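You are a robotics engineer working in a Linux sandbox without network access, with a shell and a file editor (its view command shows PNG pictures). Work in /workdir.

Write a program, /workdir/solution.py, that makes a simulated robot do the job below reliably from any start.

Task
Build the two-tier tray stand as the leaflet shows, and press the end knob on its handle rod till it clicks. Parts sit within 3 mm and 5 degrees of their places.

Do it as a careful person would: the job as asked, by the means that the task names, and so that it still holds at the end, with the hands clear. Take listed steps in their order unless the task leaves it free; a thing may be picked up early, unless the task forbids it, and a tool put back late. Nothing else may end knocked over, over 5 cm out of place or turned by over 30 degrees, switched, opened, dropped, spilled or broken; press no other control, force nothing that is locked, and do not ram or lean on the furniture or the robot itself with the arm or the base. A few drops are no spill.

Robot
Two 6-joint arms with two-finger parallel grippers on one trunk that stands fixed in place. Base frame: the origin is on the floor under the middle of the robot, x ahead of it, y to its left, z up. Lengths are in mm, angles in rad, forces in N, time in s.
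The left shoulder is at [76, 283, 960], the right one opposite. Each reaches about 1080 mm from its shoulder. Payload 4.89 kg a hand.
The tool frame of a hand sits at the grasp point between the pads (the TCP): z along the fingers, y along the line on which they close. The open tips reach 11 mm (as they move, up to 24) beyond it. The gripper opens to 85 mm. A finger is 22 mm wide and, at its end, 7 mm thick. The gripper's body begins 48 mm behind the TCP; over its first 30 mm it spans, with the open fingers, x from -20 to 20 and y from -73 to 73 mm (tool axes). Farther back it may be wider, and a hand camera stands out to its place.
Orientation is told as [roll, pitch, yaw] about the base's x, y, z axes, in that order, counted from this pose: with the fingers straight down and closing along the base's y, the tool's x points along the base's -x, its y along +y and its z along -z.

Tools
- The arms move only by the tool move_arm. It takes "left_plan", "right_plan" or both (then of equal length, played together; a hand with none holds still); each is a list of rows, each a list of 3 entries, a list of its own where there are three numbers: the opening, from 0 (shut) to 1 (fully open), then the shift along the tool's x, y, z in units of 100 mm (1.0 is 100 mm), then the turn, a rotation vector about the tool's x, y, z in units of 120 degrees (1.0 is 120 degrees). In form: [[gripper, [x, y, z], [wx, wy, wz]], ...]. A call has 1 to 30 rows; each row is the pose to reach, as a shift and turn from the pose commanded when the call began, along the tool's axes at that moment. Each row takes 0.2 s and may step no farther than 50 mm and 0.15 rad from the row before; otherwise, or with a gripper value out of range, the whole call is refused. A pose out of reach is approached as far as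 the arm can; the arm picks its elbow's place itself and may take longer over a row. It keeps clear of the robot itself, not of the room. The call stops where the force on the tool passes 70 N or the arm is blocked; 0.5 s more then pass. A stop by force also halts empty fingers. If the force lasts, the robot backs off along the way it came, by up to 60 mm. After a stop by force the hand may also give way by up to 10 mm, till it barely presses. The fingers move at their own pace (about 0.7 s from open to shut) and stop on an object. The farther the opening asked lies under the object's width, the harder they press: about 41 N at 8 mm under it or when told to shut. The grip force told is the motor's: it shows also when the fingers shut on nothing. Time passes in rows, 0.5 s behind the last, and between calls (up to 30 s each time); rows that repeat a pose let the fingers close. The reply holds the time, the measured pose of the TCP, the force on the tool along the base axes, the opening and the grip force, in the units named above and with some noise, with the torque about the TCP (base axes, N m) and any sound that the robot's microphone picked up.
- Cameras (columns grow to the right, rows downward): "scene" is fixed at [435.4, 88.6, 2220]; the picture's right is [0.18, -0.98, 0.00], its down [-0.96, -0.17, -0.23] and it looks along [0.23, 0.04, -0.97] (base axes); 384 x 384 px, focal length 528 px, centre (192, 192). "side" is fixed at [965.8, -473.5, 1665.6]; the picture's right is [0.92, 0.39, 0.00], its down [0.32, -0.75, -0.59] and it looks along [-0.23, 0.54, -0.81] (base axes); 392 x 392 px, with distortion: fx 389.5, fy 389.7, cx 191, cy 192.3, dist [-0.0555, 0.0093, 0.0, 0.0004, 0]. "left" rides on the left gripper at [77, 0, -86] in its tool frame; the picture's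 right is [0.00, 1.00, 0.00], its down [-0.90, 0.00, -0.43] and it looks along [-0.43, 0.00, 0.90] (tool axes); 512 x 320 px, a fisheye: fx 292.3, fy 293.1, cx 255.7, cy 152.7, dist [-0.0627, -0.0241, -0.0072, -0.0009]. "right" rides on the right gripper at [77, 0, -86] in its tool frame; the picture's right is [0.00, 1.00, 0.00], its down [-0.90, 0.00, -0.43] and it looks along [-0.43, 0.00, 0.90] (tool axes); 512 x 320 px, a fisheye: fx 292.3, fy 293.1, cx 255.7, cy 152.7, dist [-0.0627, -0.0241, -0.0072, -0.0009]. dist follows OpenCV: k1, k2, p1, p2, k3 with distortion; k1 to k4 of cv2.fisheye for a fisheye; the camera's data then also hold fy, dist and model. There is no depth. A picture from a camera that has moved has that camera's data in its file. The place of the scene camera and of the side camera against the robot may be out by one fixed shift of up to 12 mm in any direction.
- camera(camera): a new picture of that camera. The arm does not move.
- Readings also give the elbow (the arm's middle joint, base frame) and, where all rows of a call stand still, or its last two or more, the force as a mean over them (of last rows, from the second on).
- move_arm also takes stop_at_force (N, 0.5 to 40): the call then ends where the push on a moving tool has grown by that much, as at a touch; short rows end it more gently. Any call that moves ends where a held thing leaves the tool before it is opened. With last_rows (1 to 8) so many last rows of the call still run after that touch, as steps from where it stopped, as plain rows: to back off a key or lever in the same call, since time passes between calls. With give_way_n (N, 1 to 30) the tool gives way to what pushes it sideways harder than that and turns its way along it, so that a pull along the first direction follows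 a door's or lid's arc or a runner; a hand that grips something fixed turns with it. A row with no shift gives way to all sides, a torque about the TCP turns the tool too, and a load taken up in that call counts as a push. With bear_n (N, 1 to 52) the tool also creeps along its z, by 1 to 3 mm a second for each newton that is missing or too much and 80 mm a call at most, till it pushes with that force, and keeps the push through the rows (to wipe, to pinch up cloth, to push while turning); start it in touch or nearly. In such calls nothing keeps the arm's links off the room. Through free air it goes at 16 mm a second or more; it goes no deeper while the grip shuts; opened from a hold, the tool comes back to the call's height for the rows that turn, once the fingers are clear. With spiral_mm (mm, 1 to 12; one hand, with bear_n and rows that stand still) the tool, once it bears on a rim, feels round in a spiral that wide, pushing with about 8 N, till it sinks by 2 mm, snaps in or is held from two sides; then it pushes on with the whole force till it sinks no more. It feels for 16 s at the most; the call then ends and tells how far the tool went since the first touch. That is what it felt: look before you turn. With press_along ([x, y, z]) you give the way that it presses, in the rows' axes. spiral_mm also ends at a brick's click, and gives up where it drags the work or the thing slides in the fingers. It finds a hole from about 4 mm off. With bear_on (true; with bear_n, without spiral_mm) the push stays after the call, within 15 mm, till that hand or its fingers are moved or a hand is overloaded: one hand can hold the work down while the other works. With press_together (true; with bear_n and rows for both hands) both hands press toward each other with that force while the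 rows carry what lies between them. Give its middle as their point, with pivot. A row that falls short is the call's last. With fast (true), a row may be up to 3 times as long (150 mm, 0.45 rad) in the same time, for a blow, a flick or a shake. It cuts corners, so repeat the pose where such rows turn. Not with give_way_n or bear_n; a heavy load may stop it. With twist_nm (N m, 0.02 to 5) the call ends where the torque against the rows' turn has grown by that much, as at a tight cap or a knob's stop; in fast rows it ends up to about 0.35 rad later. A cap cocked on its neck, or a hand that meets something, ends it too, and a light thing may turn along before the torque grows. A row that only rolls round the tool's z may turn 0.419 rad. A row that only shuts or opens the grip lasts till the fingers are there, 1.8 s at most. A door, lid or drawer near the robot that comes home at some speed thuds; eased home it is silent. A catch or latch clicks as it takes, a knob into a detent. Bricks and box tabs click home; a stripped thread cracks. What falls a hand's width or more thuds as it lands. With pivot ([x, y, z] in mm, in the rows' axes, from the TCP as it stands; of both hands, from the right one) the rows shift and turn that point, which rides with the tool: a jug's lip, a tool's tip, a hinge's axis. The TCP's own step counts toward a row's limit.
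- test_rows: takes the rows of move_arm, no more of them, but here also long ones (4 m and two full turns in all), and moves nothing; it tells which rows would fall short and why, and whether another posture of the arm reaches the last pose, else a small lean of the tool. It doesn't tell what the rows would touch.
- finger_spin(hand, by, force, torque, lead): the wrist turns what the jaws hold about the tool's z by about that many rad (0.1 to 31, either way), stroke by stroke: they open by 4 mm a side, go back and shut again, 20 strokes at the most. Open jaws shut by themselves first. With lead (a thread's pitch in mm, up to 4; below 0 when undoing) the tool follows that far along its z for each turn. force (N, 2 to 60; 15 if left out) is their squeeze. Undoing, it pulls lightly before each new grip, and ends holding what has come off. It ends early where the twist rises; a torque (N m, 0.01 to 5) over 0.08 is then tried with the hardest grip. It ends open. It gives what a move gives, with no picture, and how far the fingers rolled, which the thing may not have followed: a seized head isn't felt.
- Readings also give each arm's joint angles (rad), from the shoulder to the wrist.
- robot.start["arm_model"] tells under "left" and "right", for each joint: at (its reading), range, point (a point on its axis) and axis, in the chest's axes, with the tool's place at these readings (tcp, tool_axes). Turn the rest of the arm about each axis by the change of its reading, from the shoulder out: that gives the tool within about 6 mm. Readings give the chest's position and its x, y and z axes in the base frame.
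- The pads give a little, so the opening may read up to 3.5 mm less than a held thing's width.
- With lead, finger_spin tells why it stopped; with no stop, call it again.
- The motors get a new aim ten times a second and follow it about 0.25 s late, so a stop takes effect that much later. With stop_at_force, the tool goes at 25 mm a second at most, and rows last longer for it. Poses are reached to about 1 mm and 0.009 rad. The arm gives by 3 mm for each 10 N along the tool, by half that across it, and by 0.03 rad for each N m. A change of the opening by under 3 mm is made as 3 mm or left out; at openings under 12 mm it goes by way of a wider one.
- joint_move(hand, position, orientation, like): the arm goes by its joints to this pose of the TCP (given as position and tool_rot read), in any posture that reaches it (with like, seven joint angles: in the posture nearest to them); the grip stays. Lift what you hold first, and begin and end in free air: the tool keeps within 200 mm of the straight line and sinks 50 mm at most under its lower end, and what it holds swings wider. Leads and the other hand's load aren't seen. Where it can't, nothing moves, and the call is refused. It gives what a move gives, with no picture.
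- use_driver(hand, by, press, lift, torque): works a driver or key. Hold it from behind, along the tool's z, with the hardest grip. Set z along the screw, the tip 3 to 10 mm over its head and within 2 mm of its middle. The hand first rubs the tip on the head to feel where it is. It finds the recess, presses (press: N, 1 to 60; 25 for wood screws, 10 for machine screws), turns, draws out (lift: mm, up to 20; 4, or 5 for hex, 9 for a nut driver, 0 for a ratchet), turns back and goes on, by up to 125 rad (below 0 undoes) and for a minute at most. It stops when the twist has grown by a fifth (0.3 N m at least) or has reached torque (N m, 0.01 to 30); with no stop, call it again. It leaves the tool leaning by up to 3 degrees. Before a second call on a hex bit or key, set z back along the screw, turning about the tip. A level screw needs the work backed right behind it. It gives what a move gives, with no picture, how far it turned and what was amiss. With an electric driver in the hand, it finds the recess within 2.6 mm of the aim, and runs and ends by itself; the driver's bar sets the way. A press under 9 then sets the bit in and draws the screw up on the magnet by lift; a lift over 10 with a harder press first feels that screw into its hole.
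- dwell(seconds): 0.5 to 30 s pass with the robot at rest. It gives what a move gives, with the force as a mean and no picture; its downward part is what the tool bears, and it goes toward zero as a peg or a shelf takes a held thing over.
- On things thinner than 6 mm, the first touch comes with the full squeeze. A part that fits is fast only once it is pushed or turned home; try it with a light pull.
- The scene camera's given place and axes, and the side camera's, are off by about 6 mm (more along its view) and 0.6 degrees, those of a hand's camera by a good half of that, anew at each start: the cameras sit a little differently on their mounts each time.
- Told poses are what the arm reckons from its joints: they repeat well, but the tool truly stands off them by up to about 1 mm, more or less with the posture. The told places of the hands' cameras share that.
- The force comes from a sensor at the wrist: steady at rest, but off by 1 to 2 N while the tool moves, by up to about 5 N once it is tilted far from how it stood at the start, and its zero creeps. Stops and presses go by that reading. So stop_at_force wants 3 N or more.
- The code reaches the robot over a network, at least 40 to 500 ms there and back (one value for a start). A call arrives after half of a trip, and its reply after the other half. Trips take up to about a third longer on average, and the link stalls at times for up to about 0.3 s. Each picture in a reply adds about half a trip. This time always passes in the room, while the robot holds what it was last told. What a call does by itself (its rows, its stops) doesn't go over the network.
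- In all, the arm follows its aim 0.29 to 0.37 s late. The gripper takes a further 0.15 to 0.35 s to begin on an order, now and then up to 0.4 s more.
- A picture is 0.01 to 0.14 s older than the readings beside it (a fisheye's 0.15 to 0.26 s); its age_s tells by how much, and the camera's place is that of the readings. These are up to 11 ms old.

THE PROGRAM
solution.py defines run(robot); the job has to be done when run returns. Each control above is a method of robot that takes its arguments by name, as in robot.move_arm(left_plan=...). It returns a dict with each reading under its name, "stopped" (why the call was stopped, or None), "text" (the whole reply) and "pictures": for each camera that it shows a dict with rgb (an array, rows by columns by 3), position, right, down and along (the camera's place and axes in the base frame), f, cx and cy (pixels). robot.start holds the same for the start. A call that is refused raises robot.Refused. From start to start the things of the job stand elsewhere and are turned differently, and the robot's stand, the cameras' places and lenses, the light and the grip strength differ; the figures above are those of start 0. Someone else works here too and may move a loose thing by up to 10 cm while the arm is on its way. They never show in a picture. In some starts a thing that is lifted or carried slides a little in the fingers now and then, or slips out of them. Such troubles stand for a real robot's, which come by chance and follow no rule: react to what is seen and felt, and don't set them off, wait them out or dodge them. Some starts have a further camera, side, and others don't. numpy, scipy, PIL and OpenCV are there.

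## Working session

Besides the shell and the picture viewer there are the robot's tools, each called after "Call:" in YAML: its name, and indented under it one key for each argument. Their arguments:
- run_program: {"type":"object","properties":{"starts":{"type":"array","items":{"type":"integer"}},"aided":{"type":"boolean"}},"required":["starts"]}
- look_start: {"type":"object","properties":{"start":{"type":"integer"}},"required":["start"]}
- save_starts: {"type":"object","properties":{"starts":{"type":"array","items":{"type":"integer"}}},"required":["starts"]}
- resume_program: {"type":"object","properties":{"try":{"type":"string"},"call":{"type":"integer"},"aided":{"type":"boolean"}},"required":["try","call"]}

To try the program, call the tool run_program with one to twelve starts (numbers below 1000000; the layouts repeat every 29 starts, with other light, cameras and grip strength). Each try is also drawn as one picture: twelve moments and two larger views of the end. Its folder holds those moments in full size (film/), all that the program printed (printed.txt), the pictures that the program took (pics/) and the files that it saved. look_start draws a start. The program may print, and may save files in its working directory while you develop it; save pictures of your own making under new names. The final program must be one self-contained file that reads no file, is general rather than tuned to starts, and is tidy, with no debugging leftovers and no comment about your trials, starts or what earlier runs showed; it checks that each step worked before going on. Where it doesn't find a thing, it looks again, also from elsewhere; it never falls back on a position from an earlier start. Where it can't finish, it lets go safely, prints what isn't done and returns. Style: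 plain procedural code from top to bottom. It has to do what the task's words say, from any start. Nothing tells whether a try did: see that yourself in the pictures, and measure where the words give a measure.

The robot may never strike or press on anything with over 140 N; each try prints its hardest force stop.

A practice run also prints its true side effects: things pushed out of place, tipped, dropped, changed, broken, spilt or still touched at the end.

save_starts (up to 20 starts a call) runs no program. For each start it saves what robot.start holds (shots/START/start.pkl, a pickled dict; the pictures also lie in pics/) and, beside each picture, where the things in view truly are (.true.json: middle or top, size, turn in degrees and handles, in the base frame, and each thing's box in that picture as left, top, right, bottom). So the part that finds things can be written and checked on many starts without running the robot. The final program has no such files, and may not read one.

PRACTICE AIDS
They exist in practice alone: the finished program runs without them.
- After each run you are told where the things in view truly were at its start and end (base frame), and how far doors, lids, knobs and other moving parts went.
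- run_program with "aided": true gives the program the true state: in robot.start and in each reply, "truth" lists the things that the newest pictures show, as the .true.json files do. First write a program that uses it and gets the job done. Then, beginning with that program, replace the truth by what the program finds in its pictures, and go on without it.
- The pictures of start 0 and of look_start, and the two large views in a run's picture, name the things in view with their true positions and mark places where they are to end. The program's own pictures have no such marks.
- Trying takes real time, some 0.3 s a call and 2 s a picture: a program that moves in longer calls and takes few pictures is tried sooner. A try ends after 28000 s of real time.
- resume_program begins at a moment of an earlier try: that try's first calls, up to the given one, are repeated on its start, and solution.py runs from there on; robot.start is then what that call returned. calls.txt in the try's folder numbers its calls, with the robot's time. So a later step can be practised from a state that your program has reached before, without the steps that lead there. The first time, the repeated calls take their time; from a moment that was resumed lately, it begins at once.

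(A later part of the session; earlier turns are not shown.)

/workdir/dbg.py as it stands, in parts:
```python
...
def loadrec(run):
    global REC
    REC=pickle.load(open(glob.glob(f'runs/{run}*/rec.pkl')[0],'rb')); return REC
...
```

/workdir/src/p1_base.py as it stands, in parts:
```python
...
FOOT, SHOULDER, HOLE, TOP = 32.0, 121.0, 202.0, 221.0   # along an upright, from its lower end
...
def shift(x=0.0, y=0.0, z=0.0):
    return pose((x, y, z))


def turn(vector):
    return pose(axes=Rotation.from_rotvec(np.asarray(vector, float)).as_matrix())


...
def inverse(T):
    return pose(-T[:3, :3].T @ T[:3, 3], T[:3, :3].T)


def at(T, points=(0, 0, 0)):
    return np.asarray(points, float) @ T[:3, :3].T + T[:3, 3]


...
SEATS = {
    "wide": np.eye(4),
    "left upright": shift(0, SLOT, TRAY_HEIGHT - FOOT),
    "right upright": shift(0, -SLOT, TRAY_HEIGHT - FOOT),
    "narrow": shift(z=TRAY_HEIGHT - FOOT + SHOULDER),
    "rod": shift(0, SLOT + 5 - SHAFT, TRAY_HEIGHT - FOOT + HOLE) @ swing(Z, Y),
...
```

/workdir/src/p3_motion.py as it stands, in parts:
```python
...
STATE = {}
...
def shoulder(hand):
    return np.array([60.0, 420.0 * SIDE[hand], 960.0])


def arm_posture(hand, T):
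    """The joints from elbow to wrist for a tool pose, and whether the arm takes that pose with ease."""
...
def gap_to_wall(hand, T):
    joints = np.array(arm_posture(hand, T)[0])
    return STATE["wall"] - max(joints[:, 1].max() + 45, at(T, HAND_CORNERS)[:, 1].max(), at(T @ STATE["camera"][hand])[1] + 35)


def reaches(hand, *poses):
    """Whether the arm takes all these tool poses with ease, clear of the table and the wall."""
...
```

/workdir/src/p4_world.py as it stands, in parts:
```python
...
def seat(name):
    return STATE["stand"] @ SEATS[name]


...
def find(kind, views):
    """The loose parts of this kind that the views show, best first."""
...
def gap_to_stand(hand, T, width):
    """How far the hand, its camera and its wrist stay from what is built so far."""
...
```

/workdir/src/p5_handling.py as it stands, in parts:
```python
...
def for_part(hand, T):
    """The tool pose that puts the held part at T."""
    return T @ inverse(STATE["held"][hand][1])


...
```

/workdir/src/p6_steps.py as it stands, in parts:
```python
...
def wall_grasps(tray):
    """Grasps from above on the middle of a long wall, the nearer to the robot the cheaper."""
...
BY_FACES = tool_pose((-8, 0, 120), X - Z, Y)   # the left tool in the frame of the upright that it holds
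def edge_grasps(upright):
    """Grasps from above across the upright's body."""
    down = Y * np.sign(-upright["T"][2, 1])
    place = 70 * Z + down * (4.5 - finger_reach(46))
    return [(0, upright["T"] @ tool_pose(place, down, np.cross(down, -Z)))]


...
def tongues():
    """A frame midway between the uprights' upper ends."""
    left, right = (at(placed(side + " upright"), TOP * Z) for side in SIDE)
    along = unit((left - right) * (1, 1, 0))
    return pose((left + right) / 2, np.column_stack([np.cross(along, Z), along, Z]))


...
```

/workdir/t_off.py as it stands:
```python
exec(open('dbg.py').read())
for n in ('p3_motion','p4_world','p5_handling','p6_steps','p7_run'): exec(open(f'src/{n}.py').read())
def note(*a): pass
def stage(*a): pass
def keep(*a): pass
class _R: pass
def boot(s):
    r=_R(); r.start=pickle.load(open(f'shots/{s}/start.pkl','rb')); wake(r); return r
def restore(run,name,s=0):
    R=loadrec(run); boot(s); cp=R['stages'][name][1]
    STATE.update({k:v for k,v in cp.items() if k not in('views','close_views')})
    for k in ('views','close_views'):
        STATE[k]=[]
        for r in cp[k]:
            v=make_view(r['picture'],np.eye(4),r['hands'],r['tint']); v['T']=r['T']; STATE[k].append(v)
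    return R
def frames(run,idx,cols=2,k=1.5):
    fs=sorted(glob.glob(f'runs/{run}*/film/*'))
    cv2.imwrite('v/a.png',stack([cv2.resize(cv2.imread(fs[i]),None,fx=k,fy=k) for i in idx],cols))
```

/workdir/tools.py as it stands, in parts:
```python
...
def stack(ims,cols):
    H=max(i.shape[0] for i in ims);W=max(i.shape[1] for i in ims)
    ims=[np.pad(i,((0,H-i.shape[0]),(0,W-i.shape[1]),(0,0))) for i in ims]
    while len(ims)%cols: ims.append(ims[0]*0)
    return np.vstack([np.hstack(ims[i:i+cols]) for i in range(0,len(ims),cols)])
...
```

View /workdir/v/a.png

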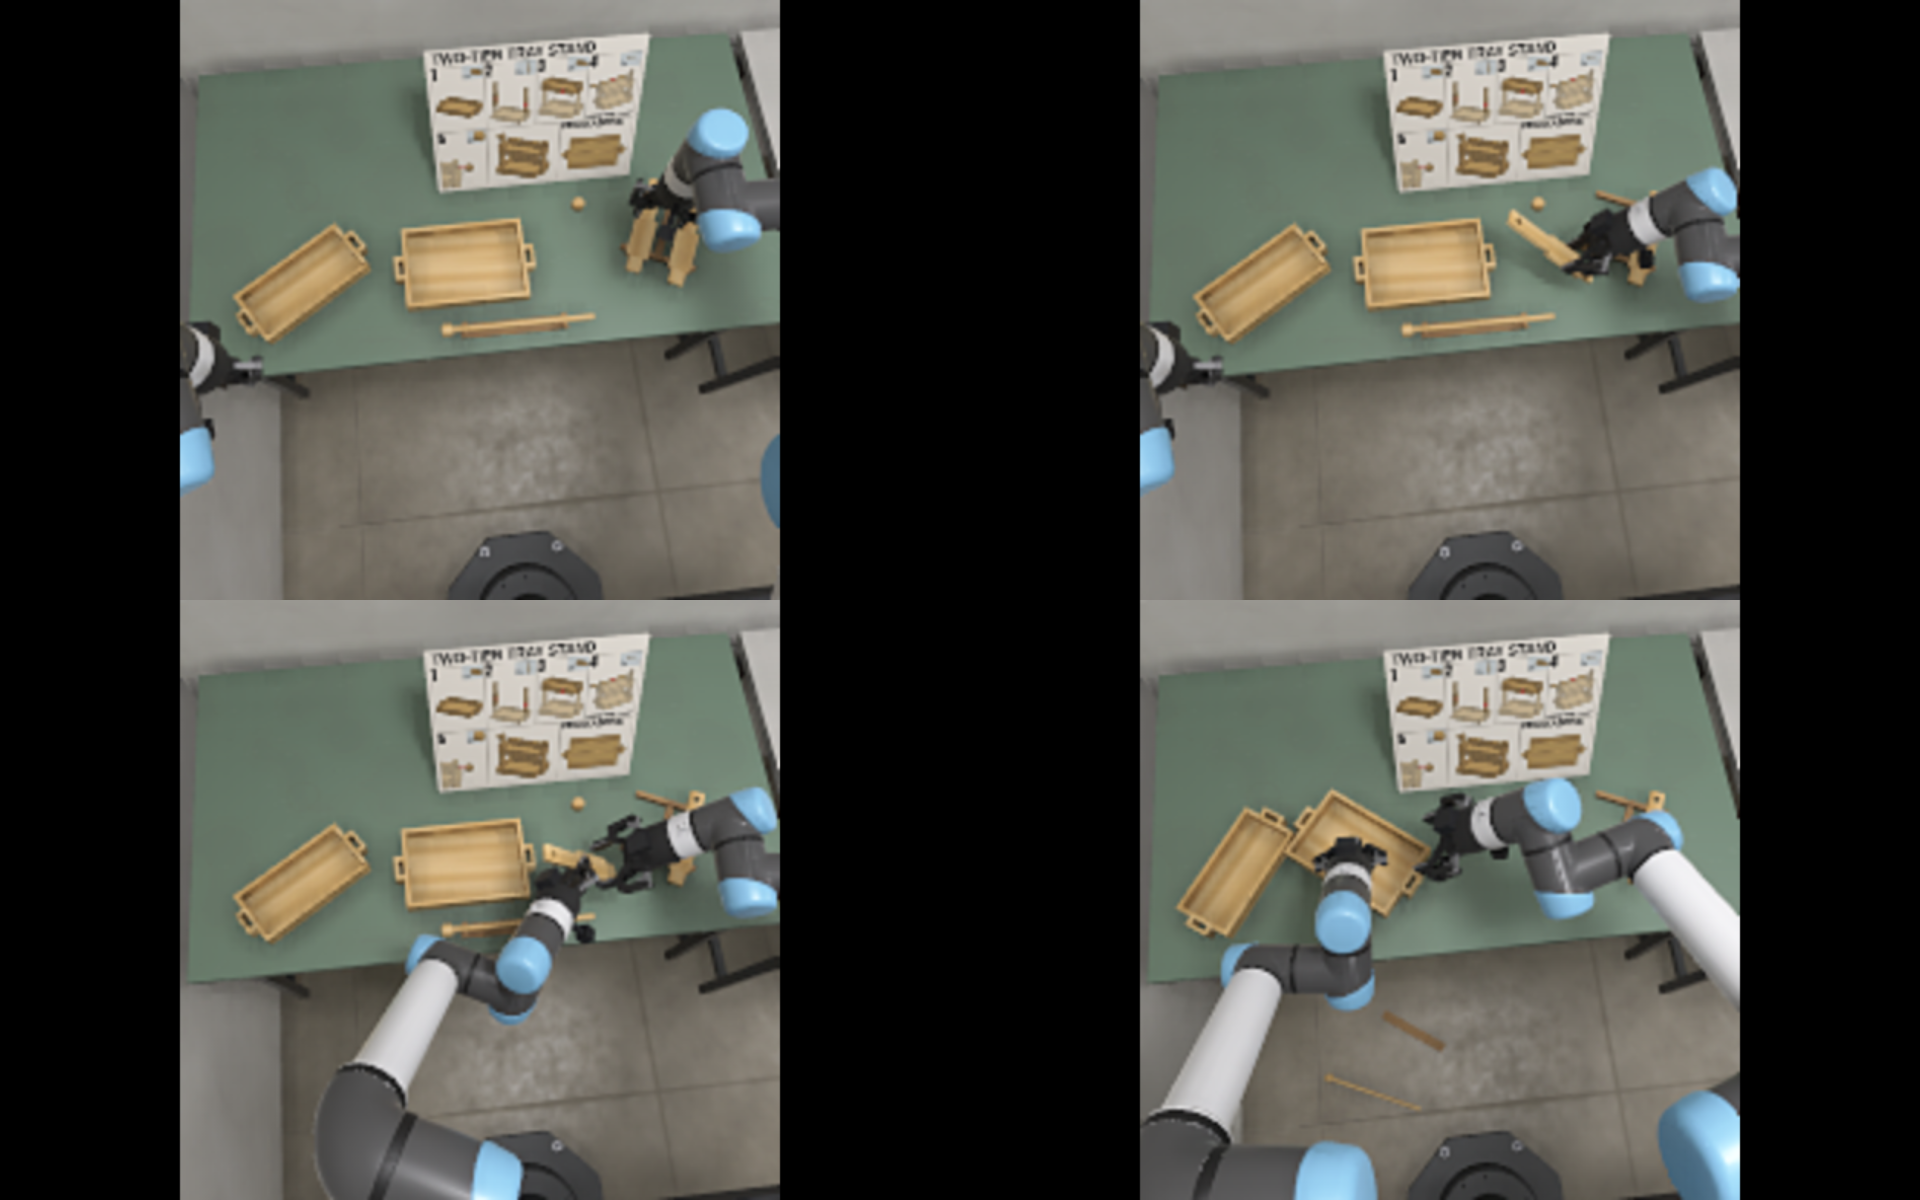

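```bash
cd /workdir && rm -f v/a.png; python3 - <<'E'
exec(open('/workdir/t_off.py').read())
R=loadrec('012_start18')
vs=[v for v in R['views'] if 49<=v['call']<=76]
cv2.imwrite('v/a.png',stack([cv2.putText(v['picture']['rgb'][:,:,::-1].copy(),f"{v['camera']} {v['call']}",(5,20),0,0.7,(0,0,255),2) for v in vs],3))
E
grep -c . runs/012_start*/log.txt | tr '\n' ' '; grep -E "MOVED|TROUBLE|thud" runs/012_start*/log.txt | cut -c1-200
```

```text
runs/012_start1/log.txt:196 runs/012_start11/log.txt:207 runs/012_start12/log.txt:107 runs/012_start13/log.txt:192 runs/012_start14/log.txt:217 runs/012_start15/log.txt:205 runs/012_start16/log.txt:186 runs/012_start17/log.txt:185 runs/012_start18/log.txt:63 runs/012_start7/log.txt:218 runs/012_start8/log.txt:203 runs/012_start9/log.txt:204 runs/012_start1/log.txt:253/f91 TROUBLE knob the part slipped out of the right hand
runs/012_start1/log.txt:278/f95 TROUBLE knob the right hand cannot get at the part
runs/012_start1/log.txt:298/f99 TROUBLE knob the right hand cannot get at the part
runs/012_start11/log.txt:141/f56 TROUBLE narrow the part slipped out of the left hand
runs/012_start12/log.txt:120/f49 TROUBLE narrow the left hand cannot get at the part
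runs/012_start12/log.txt:134/f53 TROUBLE narrow the left hand cannot get at the part
runs/012_start12/log.txt:148/f57 TROUBLE narrow the left hand cannot get at the part
runs/012_start14/log.txt:137/f56   ! move_arm stopped in row 16 (left hand): the held thing left the tool; the commanded pose is now the measured one (heard: thud stopped in row 16 (left hand): the he
runs/012_start14/log.txt:137/f56 TROUBLE narrow the part slipped out of the left hand
runs/012_start18/log.txt:72/f27   ! move_arm None (heard: thud, thud)
runs/012_start18/log.txt:75/f29 TROUBLE left upright the parts are not where they should be
runs/012_start18/log.txt:83/f31 TROUBLE left upright the parts are not where they should be
runs/012_start18/log.txt:91/f33 TROUBLE left upright the parts are not where they should be
runs/012_start7/log.txt:245/f91 MOVED? knob
```

View /workdir/v/a.png

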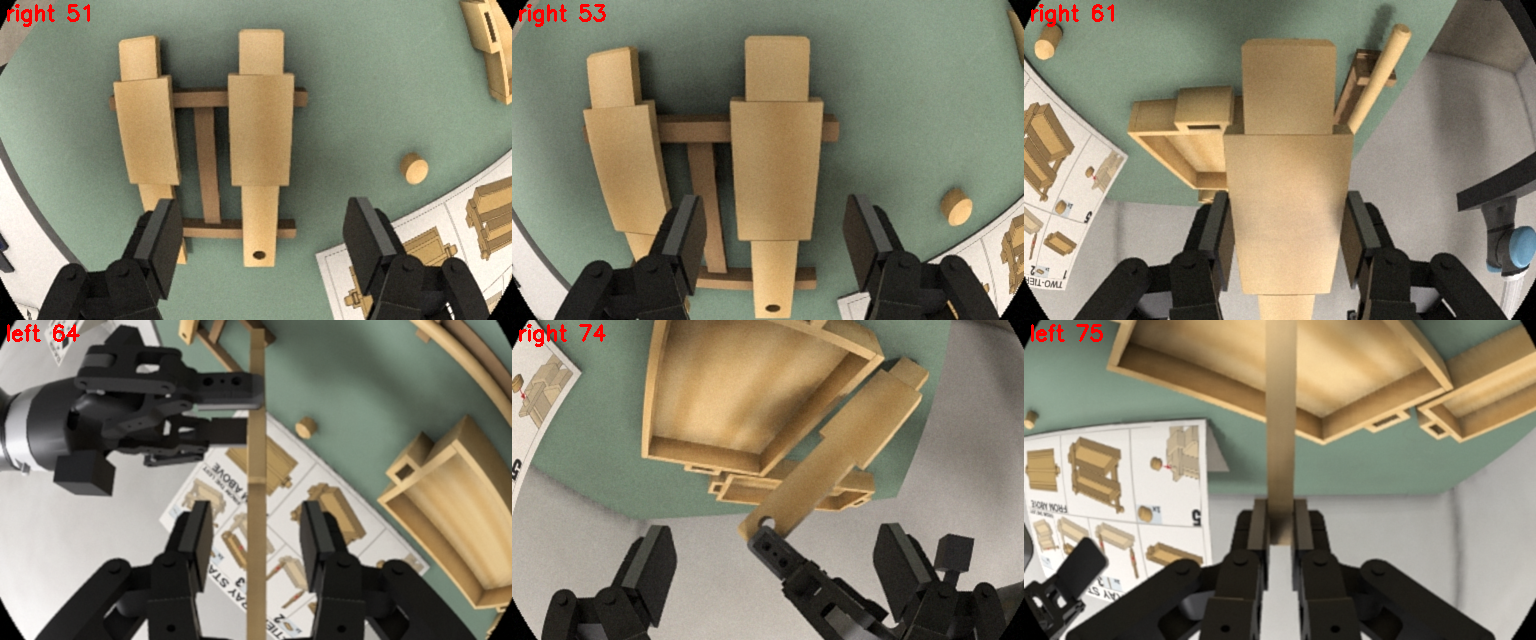

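```bash
cd /workdir && for s in 1; do sed -n '/stage fetch knob/,$p' runs/012_start$s/log.txt | cut -c1-220 | head -32; done; sed -n '249,256p' runs/012_start1/calls.txt | tr '\n' ';'; echo; grep -B8 -A12 MOVED runs/012_start7/log.txt | cut -c1-200; for s in 11 14; do echo == $s; grep -B3 -A12 "TROUBLE" runs/012_start$s/log.txt | cut -c1-200; done
```

```text
227/f82 === stage fetch knob t 382.40
229/f83   candidate knob [799.14, -179.83, 750.83] 0.82 0.71 95.24
229/f84   candidate knob [685.54, 74.8, 751.28] 0.64 0.60 123.55
229/f85   candidate knob [669.38, -156.44, 750.91] 0.51 0.44 79.35
229/f86   candidate knob [676.22, -327.14, 751.08] 0.51 0.33 58.04
231/f86   grasp right 0.16 ([799.14, -188.28, 767.47] [0.0, 0.63, -0.78] [-0.0, 0.78, 0.63])
234/f87   again knob [798.69, -180.96, 750.9] 0.83 31.20
236/f88   again knob [798.45, -180.7, 751.12] 0.86 31.20
236/f89   again knob [798.53, -180.84, 751.16] 0.91 62.40
240/f89 gripped knob 25.60 [-1.1, 0.5, 0.5] [0.6, -0.33, -0.29]
241/f89   carry at 840.80 0
244/f89 === stage press knob t 423.40
250/f90   measured [838.96, 18.49, 738.98] -0.09 ((0.89 1015.83) (0.84 76.12))
250/f91     parts wide:(0.97 190 [-0.0063, -0.0061, 0.0034]) left upright:(0.00 0 [0.0, -0.0, -0.0]) right upright:(0.81 265 [-0.07, 0.35, -0.0]) narrow:(0.91 551 [-0.22, 0.51, 0.11]) rod:(0.90 290 [-0.9, 0.59, 2.06])
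250/f91   in hand right knob change [0.04, -0.61, 0.28] [0.0039, 0.0041, 0.002] 0.83 77.55
250/f91   line up [-0.58, 0.65, -1.64] [0.0017, -0.0046, 0.0059]
253/f91   ! move_arm stopped in row 2 (right hand): the held thing left the tool; the commanded pose is now the measured one (stopped in row 2 (right hand): the held thing left the tool; the commanded pose is now the mea
253/f91 TROUBLE knob the part slipped out of the right hand
253/f91 === stage trouble t 434.50
276/f91 === stage fetch knob t 470.40
276/f92   candidate knob [668.87, -159.64, 751.15] 0.59 0.31 79.00
276/f93   candidate knob [1148.95, -359.47, 751.06] 0.59 0.60 30.79
276/f94   candidate knob [834.7, -269.96, 750.98] 0.58 0.26 85.67
276/f95   candidate knob [856.14, -402.05, 750.9] 0.54 0.21 79.57
278/f95   grasp right 50.00 None
278/f95 TROUBLE knob the right hand cannot get at the part
278/f95 === stage trouble t 476.40
296/f95 === stage fetch knob t 501.80
296/f96   candidate knob [669.14, -160.42, 751.15] 0.59 0.36 78.49
296/f97   candidate knob [844.01, -268.42, 751.03] 0.59 0.30 79.83
296/f98   candidate knob [1149.47, -359.0, 751.07] 0.58 0.60 30.55
296/f99   candidate knob [857.22, -401.41, 750.88] 0.55 0.24 79.57
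249 430.5 s camera;250 430.6 s camera;251 432.3 s move_arm;252 433.4 s move_arm;253 434.5 s move_arm;254 435.4 s move_arm;255 436.3 s move_arm;256 437.7 s move_arm;
236/f85 === stage fetch knob t 409.70
238/f86   candidate knob [825.28, -108.79, 751.19] 0.81 0.67 94.55
238/f87   candidate knob [682.44, 231.74, 751.32] 0.64 0.49 94.57
238/f88   candidate knob [882.31, -192.92, 751.2] 0.53 0.41 87.72
238/f89   candidate knob [686.12, -1.3, 751.0] 0.52 0.43 111.29
240/f89   grasp right 0.21 ([817.96, -113.01, 767.83] [0.54, 0.31, -0.78] [0.67, 0.39, 0.63])
243/f90   again knob [824.4, -109.48, 751.28] 0.80 31.20
245/f91   again knob [824.4, -109.48, 751.28] 0.00 31.20
245/f91 MOVED? knob
249/f92   candidate knob [816.23, -180.7, 751.13] 0.86 0.58 27.25
249/f93   candidate knob [684.92, 2.31, 751.2] 0.60 0.42 26.39
249/f94   candidate knob [853.29, -167.85, 751.16] 0.58 0.19 27.31
249/f95   candidate knob [847.76, -304.3, 751.2] 0.56 0.11 25.84
251/f95   grasp right 2.42 ([808.92, -176.48, 767.77] [0.54, -0.31, -0.78] [0.67, -0.39, 0.63])
254/f96   again knob [815.95, -180.22, 751.23] 0.83 31.20
256/f97   again knob [815.86, -180.28, 751.52] 0.86 31.20
256/f98   again knob [815.89, -180.24, 751.59] 0.91 62.40
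260/f98 gripped knob 26.00 [-0.6, -1.8, 0.2] [0.84, 0.69, 0.2]
261/f98   carry at 841.23 0
262/f98 === stage press knob t 476.00
268/f99   measured [836.32, 159.86, 739.5] 0.53 ((0.89 1008.32) (0.80 75.90))
== 11
136/f56   again narrow [862.71, 407.3, 755.32] 0.98 548.87
140/f56 gripped narrow 8.80 [0.8, 0.6, 0.2] [0.08, -0.71, -0.18]
141/f56   ! move_arm stopped in row 6 (left hand): the held thing left the tool; the commanded pose is now the measured one (stopped in row 6 (left hand): the held thing left the tool; the commanded p
141/f56 TROUBLE narrow the part slipped out of the left hand
141/f56 === stage trouble t 252.20
159/f56 === stage fetch narrow t 280.10
159/f57   candidate narrow [865.54, 407.0, 756.12] 0.62 0.90 1106.07
159/f58   candidate narrow [805.04, 89.23, 757.31] 0.50 0.70 1333.67
159/f59   candidate narrow [858.25, 81.76, 755.87] 0.42 0.22 823.35
159/f60   candidate narrow [862.24, 456.68, 755.78] 0.40 0.52 1043.32
159/f60   grasp left 8.07 ([810.09, 403.3, 772.87] [0.0, 0.0, -1.0] [-0.07, 1.0, 0.0])
161/f61   again narrow [865.42, 407.55, 755.93] 0.98 316.21
163/f62   again narrow [865.12, 407.53, 756.29] 0.97 227.07
163/f63   again narrow [865.26, 407.46, 756.12] 0.98 545.88
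167/f63 gripped narrow 8.80 [0.5, 0.0, 0.2] [-0.37, 0.06, 0.19]
168/f63 === stage insert narrow t 305.40
== 14
132/f56   again narrow [913.28, 452.87, 757.01] 0.98 548.69
136/f56 gripped narrow 8.70 [0.2, 0.0, 0.6] [-0.05, -0.23, 1.02]
137/f56   ! move_arm stopped in row 16 (left hand): the held thing left the tool; the commanded pose is now the measured one (heard: thud stopped in row 16 (left hand): the held thing left the tool; t
137/f56 TROUBLE narrow the part slipped out of the left hand
137/f56 === stage trouble t 235.00
155/f56 === stage fetch narrow t 261.80
155/f57   candidate narrow [912.56, 386.75, 757.51] 0.60 0.95 1031.02
155/f58   candidate narrow [822.34, 78.5, 757.54] 0.49 0.62 1062.97
155/f59   candidate narrow [872.66, 84.3, 758.03] 0.43 0.51 792.66
155/f59   grasp left 8.52 ([857.65, 378.48, 774.42] [0.0, 0.0, -1.0] [-0.15, 0.99, 0.0])
157/f60   again narrow [913.51, 385.74, 757.25] 0.96 320.33
159/f61   again narrow [913.82, 385.79, 756.5] 0.97 229.65
159/f62   again narrow [913.74, 385.66, 756.79] 0.98 549.92
163/f62 gripped narrow 8.70 [-0.6, 0.0, 1.2] [-0.13, -0.09, 0.04]
164/f62 === stage insert narrow t 285.80
165/f63   in hand left narrow change [-0.01, 1.09, 1.68] [0.0115, -0.0043, -0.003] 0.94 143.70
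```

```bash
cd /workdir && python3 - <<'E'
import re,glob,numpy as np
for f in sorted(glob.glob('runs/01[12]_start*/log.txt')):
    for l in open(f):
        m=re.search(r'in hand (\w+) (\w+) change (\[.*?\]) (\[.*?\]) (\S+)',l)
        if m:
            a,b=eval(m.group(3)),eval(m.group(4))
            if np.linalg.norm(a)>3 or np.linalg.norm(b)>0.03: print(f[5:17],l.strip()[:150])
E
python3 - <<'E'
exec(open('/workdir/t_off.py').read())
def note(*a): print(*a)
R=restore('012_start12','fetch narrow')
p=find('narrow',STATE['views'])[0]
def nearer_wall(part, grasp):
    return part["T"] if at(inverse(part["T"]) @ grasp)[0] < 0 else part["T"] @ turn(Z * np.pi)
over = shift(z=30) @ tongues()
for c,T in wall_grasps(p):
    E=over @ inverse(nearer_wall(p, T)) @ T
    print(round(c,1),at(T),T[:3,0],[(arm_posture('left',S)[1],round(np.linalg.norm(arm_posture('left',S)[0][1]-shoulder('left'))),round(gap_to_wall('left',S))) for S in (T,shift(z=100)@T,E)],gap_to_stand('left',T,32))
E
```

```text
011_start1/l 70/f33   in hand right upright change [-0.11, -2.6, 1.93] [-0.0087, -0.0022, 0.004] 0.91 129.42
011_start1/l 81/f35   in hand left upright change [2.64, 0.25, 1.81] [0.0027, -0.0158, -0.0065] 0.88 256.76
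011_start1/l 117/f48   in hand left upright change [2.5, -0.13, 2.32] [0.002, -0.0105, 0.0016] 0.85 253.74
011_start1/l 149/f62   in hand left narrow change [1.15, -0.74, -6.74] [-0.0095, 0.0025, 0.0048] 0.81 601.85
011_start5/l 191/f73   in hand left rod change [2.18, -0.2, -2.94] [0.0003, -0.0072, 0.0002] 0.81 393.66
011_start6/l 112/f49   in hand right upright change [-0.48, 3.36, 0.98] [-0.0046, -0.0159, 0.0148] 0.94 126.54
011_start6/l 149/f63   in hand left narrow change [-0.0, 0.59, 3.02] [-0.026, -0.0014, -0.0018] 0.79 150.84
011_start6/l 155/f65   in hand left narrow change [-0.99, -0.32, 2.63] [0.031, 0.0061, 0.001] 0.88 624.56
011_start6/l 162/f67   in hand left narrow change [0.08, -0.22, 5.8] [-0.0023, 0.0008, -0.0014] 0.89 766.94
011_start6/l 194/f80   in hand left rod change [1.75, 0.25, -4.39] [-0.0002, -0.007, -0.0091] 0.88 403.62
012_start1/l 103/f42   in hand right upright change [-0.74, 0.21, 1.32] [0.0058, 0.0738, -0.0033] 0.81 131.78
012_start1/l 187/f72   in hand left rod change [1.52, -0.11, -4.55] [0.0005, -0.0041, -0.0073] 0.86 414.42
012_start11/ 169/f64   in hand left narrow change [0.02, 0.13, 3.0] [0.0279, 0.002, -0.0035] 0.84 154.07
012_start11/ 208/f79   in hand left rod change [-0.53, 0.55, -3.18] [-0.0013, -0.0066, 0.0031] 0.82 412.20
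012_start15/ 161/f60   in hand left narrow change [-2.28, -0.85, -1.92] [-0.0143, 0.0037, 0.0003] 0.88 608.63
012_start15/ 198/f73   in hand left rod change [0.83, 0.1, -3.37] [-0.0004, -0.0013, -0.0141] 0.84 403.28
012_start7/l 189/f73   in hand left rod change [1.75, 0.49, -5.89] [-0.0008, 0.0039, -0.0034] 0.89 400.48
012_start8/l 60/f27   in hand right upright change [-1.83, 0.51, 1.48] [0.0099, 0.0699, 0.0039] 0.82 112.65
012_start8/l 99/f42   in hand right upright change [-0.7, 0.08, 0.97] [0.006, 0.0331, 0.007] 0.71 108.46
012_start8/l 179/f71   in hand left rod change [-0.2, 1.62, -4.62] [-0.0038, -0.0175, -0.0014] 0.87 399.47
012_start8/l 187/f73   in hand left rod change [4.53, -1.13, -5.01] [0.0008, 0.0123, -0.0041] 0.90 405.64
012_start9/l 199/f72   in hand left rod change [1.76, 0.88, -4.36] [-0.0015, -0.0089, -0.0025] 0.87 405.37
wall 805.0
  candidate narrow [903.597 378.114 757.294] 0.61854 0.9299421377736093 1205.8702995298406
  candidate narrow [906.806  54.297 758.277] 0.52172613 0.5526413376926975 844.9166511436031
  candidate narrow [857.093  50.375 757.582] 0.4289884 0.6513453270615468 1177.1472936405985
  candidate narrow [856.94  116.784 757.715] 0.41510153 0.24959680224434524 1380.441267282872
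9.1 [872.407 332.141 774.116] [ 0.828 -0.561  0.001] [(np.True_, 708, 204), (np.True_, 723, 204), (np.False_, 805, 348)] 73.43305500388345
8.4 [872.407 332.141 774.116] [-0.828  0.561 -0.001] [(np.True_, 708, 204), (np.True_, 723, 204), (np.False_, 805, 348)] 73.43305500388345
9.7 [934.706 424.009 774.472] [ 0.828 -0.561  0.001] [(np.True_, 766, 124), (np.True_, 780, 124), (np.False_, 805, 348)] 173.64415338131437
9.0 [934.706 424.009 774.472] [-0.828  0.561 -0.001] [(np.True_, 766, 124), (np.True_, 780, 124), (np.False_, 805, 348)] 173.64415338131437
```

```bash
cd /workdir && python3 - <<'E'
exec(open('/workdir/t_off.py').read())
R=restore('012_start18','fetch left upright')
STATE['wall']=800
flat=shift(800,-200,761)@turn(Z * np.pi / 2) @ turn(X * np.pi / 2)
g=edge_grasps(dict(T=flat))[0][1]; ih=inverse(g)@flat
ih=ih if ih[2,1]>0 else ih@turn(Z*np.pi)
STATE['held']={'right':('upright',ih)}
def span(h,T): return round(np.linalg.norm(arm_posture(h,T)[0][1]-shoulder(h)))
for sx,sy in ((840,20),(840,100),(840,170),(875,120)):
    STATE['stand']=shift(sx,sy,740)
    for name in ('left upright','right upright'):
        STATE['built']={'wide':np.eye(4)}
        if name[0]=='r': STATE['built']['left upright']=SEATS['left upright']
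        out=[]
        for lean in (0.785,0.6):
          for yaw in (0,-0.25,-0.5,-0.75):
            for short in range(0,400,10):
                T=shift(-0.35*short,-0.94*short,FOOT+50)@seat(name)@turn(Z*yaw)@turn(-X*lean)
                Rr=for_part('right',T); L=T@BY_FACES
                if reaches('right',Rr,Rr@shift(z=-60)) and reaches('left',L,L@shift(z=-145)):
                    out.append((lean,yaw,short,span('left',L),round(gap_to_stand('right',Rr,66)),round(gap_to_stand('left',L,40)))); break
        print(sx,sy,name[0],out)
E
```

```text
840 20 l [(0.785, 0, 0, 528, 96, 124), (0.785, -0.25, 0, 569, 95, 122), (0.785, -0.5, 0, 619, 92, 119), (0.785, -0.75, 0, 681, 88, 117), (0.6, 0, 0, 531, 95, 131), (0.6, -0.25, 0, 563, 84, 130), (0.6, -0.5, 0, 606, 76, 127), (0.6, -0.75, 0, 657, 71, 125)]
840 20 r [(0.785, 0, 0, 618, 96, 78), (0.785, -0.25, 0, 646, 93, 31), (0.785, -0.5, 0, 687, 92, 7), (0.785, -0.75, 0, 734, 92, -7), (0.6, 0, 0, 632, 96, 104), (0.6, -0.25, 0, 650, 94, 79), (0.6, -0.5, 0, 681, 91, 52), (0.6, -0.75, 0, 721, 89, 22)]
840 100 l [(0.785, 0, 50, 505, 92, 103), (0.785, -0.25, 30, 554, 92, 108), (0.785, -0.5, 20, 610, 90, 109), (0.785, -0.75, 10, 683, 88, 112), (0.6, 0, 30, 511, 90, 120), (0.6, -0.25, 10, 552, 82, 126), (0.6, -0.5, 0, 602, 76, 127), (0.6, -0.75, 0, 659, 71, 125)]
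840 100 r [(0.785, 0, 0, 581, 96, 78), (0.785, -0.25, 0, 614, 93, 31), (0.785, -0.5, 0, 657, 92, 7), (0.785, -0.75, 0, 707, 92, -1), (0.6, 0, 0, 593, 96, 104), (0.6, -0.25, 0, 615, 94, 79), (0.6, -0.5, 0, 649, 91, 52), (0.6, -0.75, 0, 692, 89, 22)]
840 170 l [(0.785, 0, 100, 484, 92, 99), (0.785, -0.25, 80, 535, 89, 99), (0.785, -0.5, 70, 594, 87, 99), (0.785, -0.75, 60, 670, 86, 100), (0.6, 0, 80, 491, 81, 114), (0.6, -0.25, 60, 533, 76, 114), (0.6, -0.5, 40, 589, 72, 115), (0.6, -0.75, 30, 653, 70, 116)]
840 170 r [(0.785, 0, 0, 555, 96, 78), (0.785, -0.25, 0, 592, 93, 31), (0.785, -0.5, 0, 637, 92, 7), (0.785, -0.75, 0, 691, 92, 0), (0.6, 0, 0, 564, 96, 104), (0.6, -0.25, 0, 590, 94, 79), (0.6, -0.5, 0, 627, 91, 52), (0.6, -0.75, 0, 673, 89, 22)]
875 120 l [(0.785, 0, 110, 525, 92, 99), (0.785, -0.25, 80, 574, 89, 99), (0.785, -0.5, 70, 628, 87, 99), (0.785, -0.75, 60, 697, 86, 100), (0.6, 0, 80, 533, 81, 114), (0.6, -0.25, 60, 572, 76, 114), (0.6, -0.5, 40, 623, 72, 115), (0.6, -0.75, 30, 683, 70, 116)]
875 120 r [(0.785, 0, 0, 607, 96, 78), (0.785, -0.25, 0, 641, 93, 31), (0.785, -0.5, 0, 685, 92, 7), (0.785, -0.75, 0, 736, 92, 0), (0.6, 0, 0, 616, 96, 104), (0.6, -0.25, 0, 641, 94, 79), (0.6, -0.5, 0, 676, 91, 52), (0.6, -0.75, 0, 720, 89, 22)]
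```

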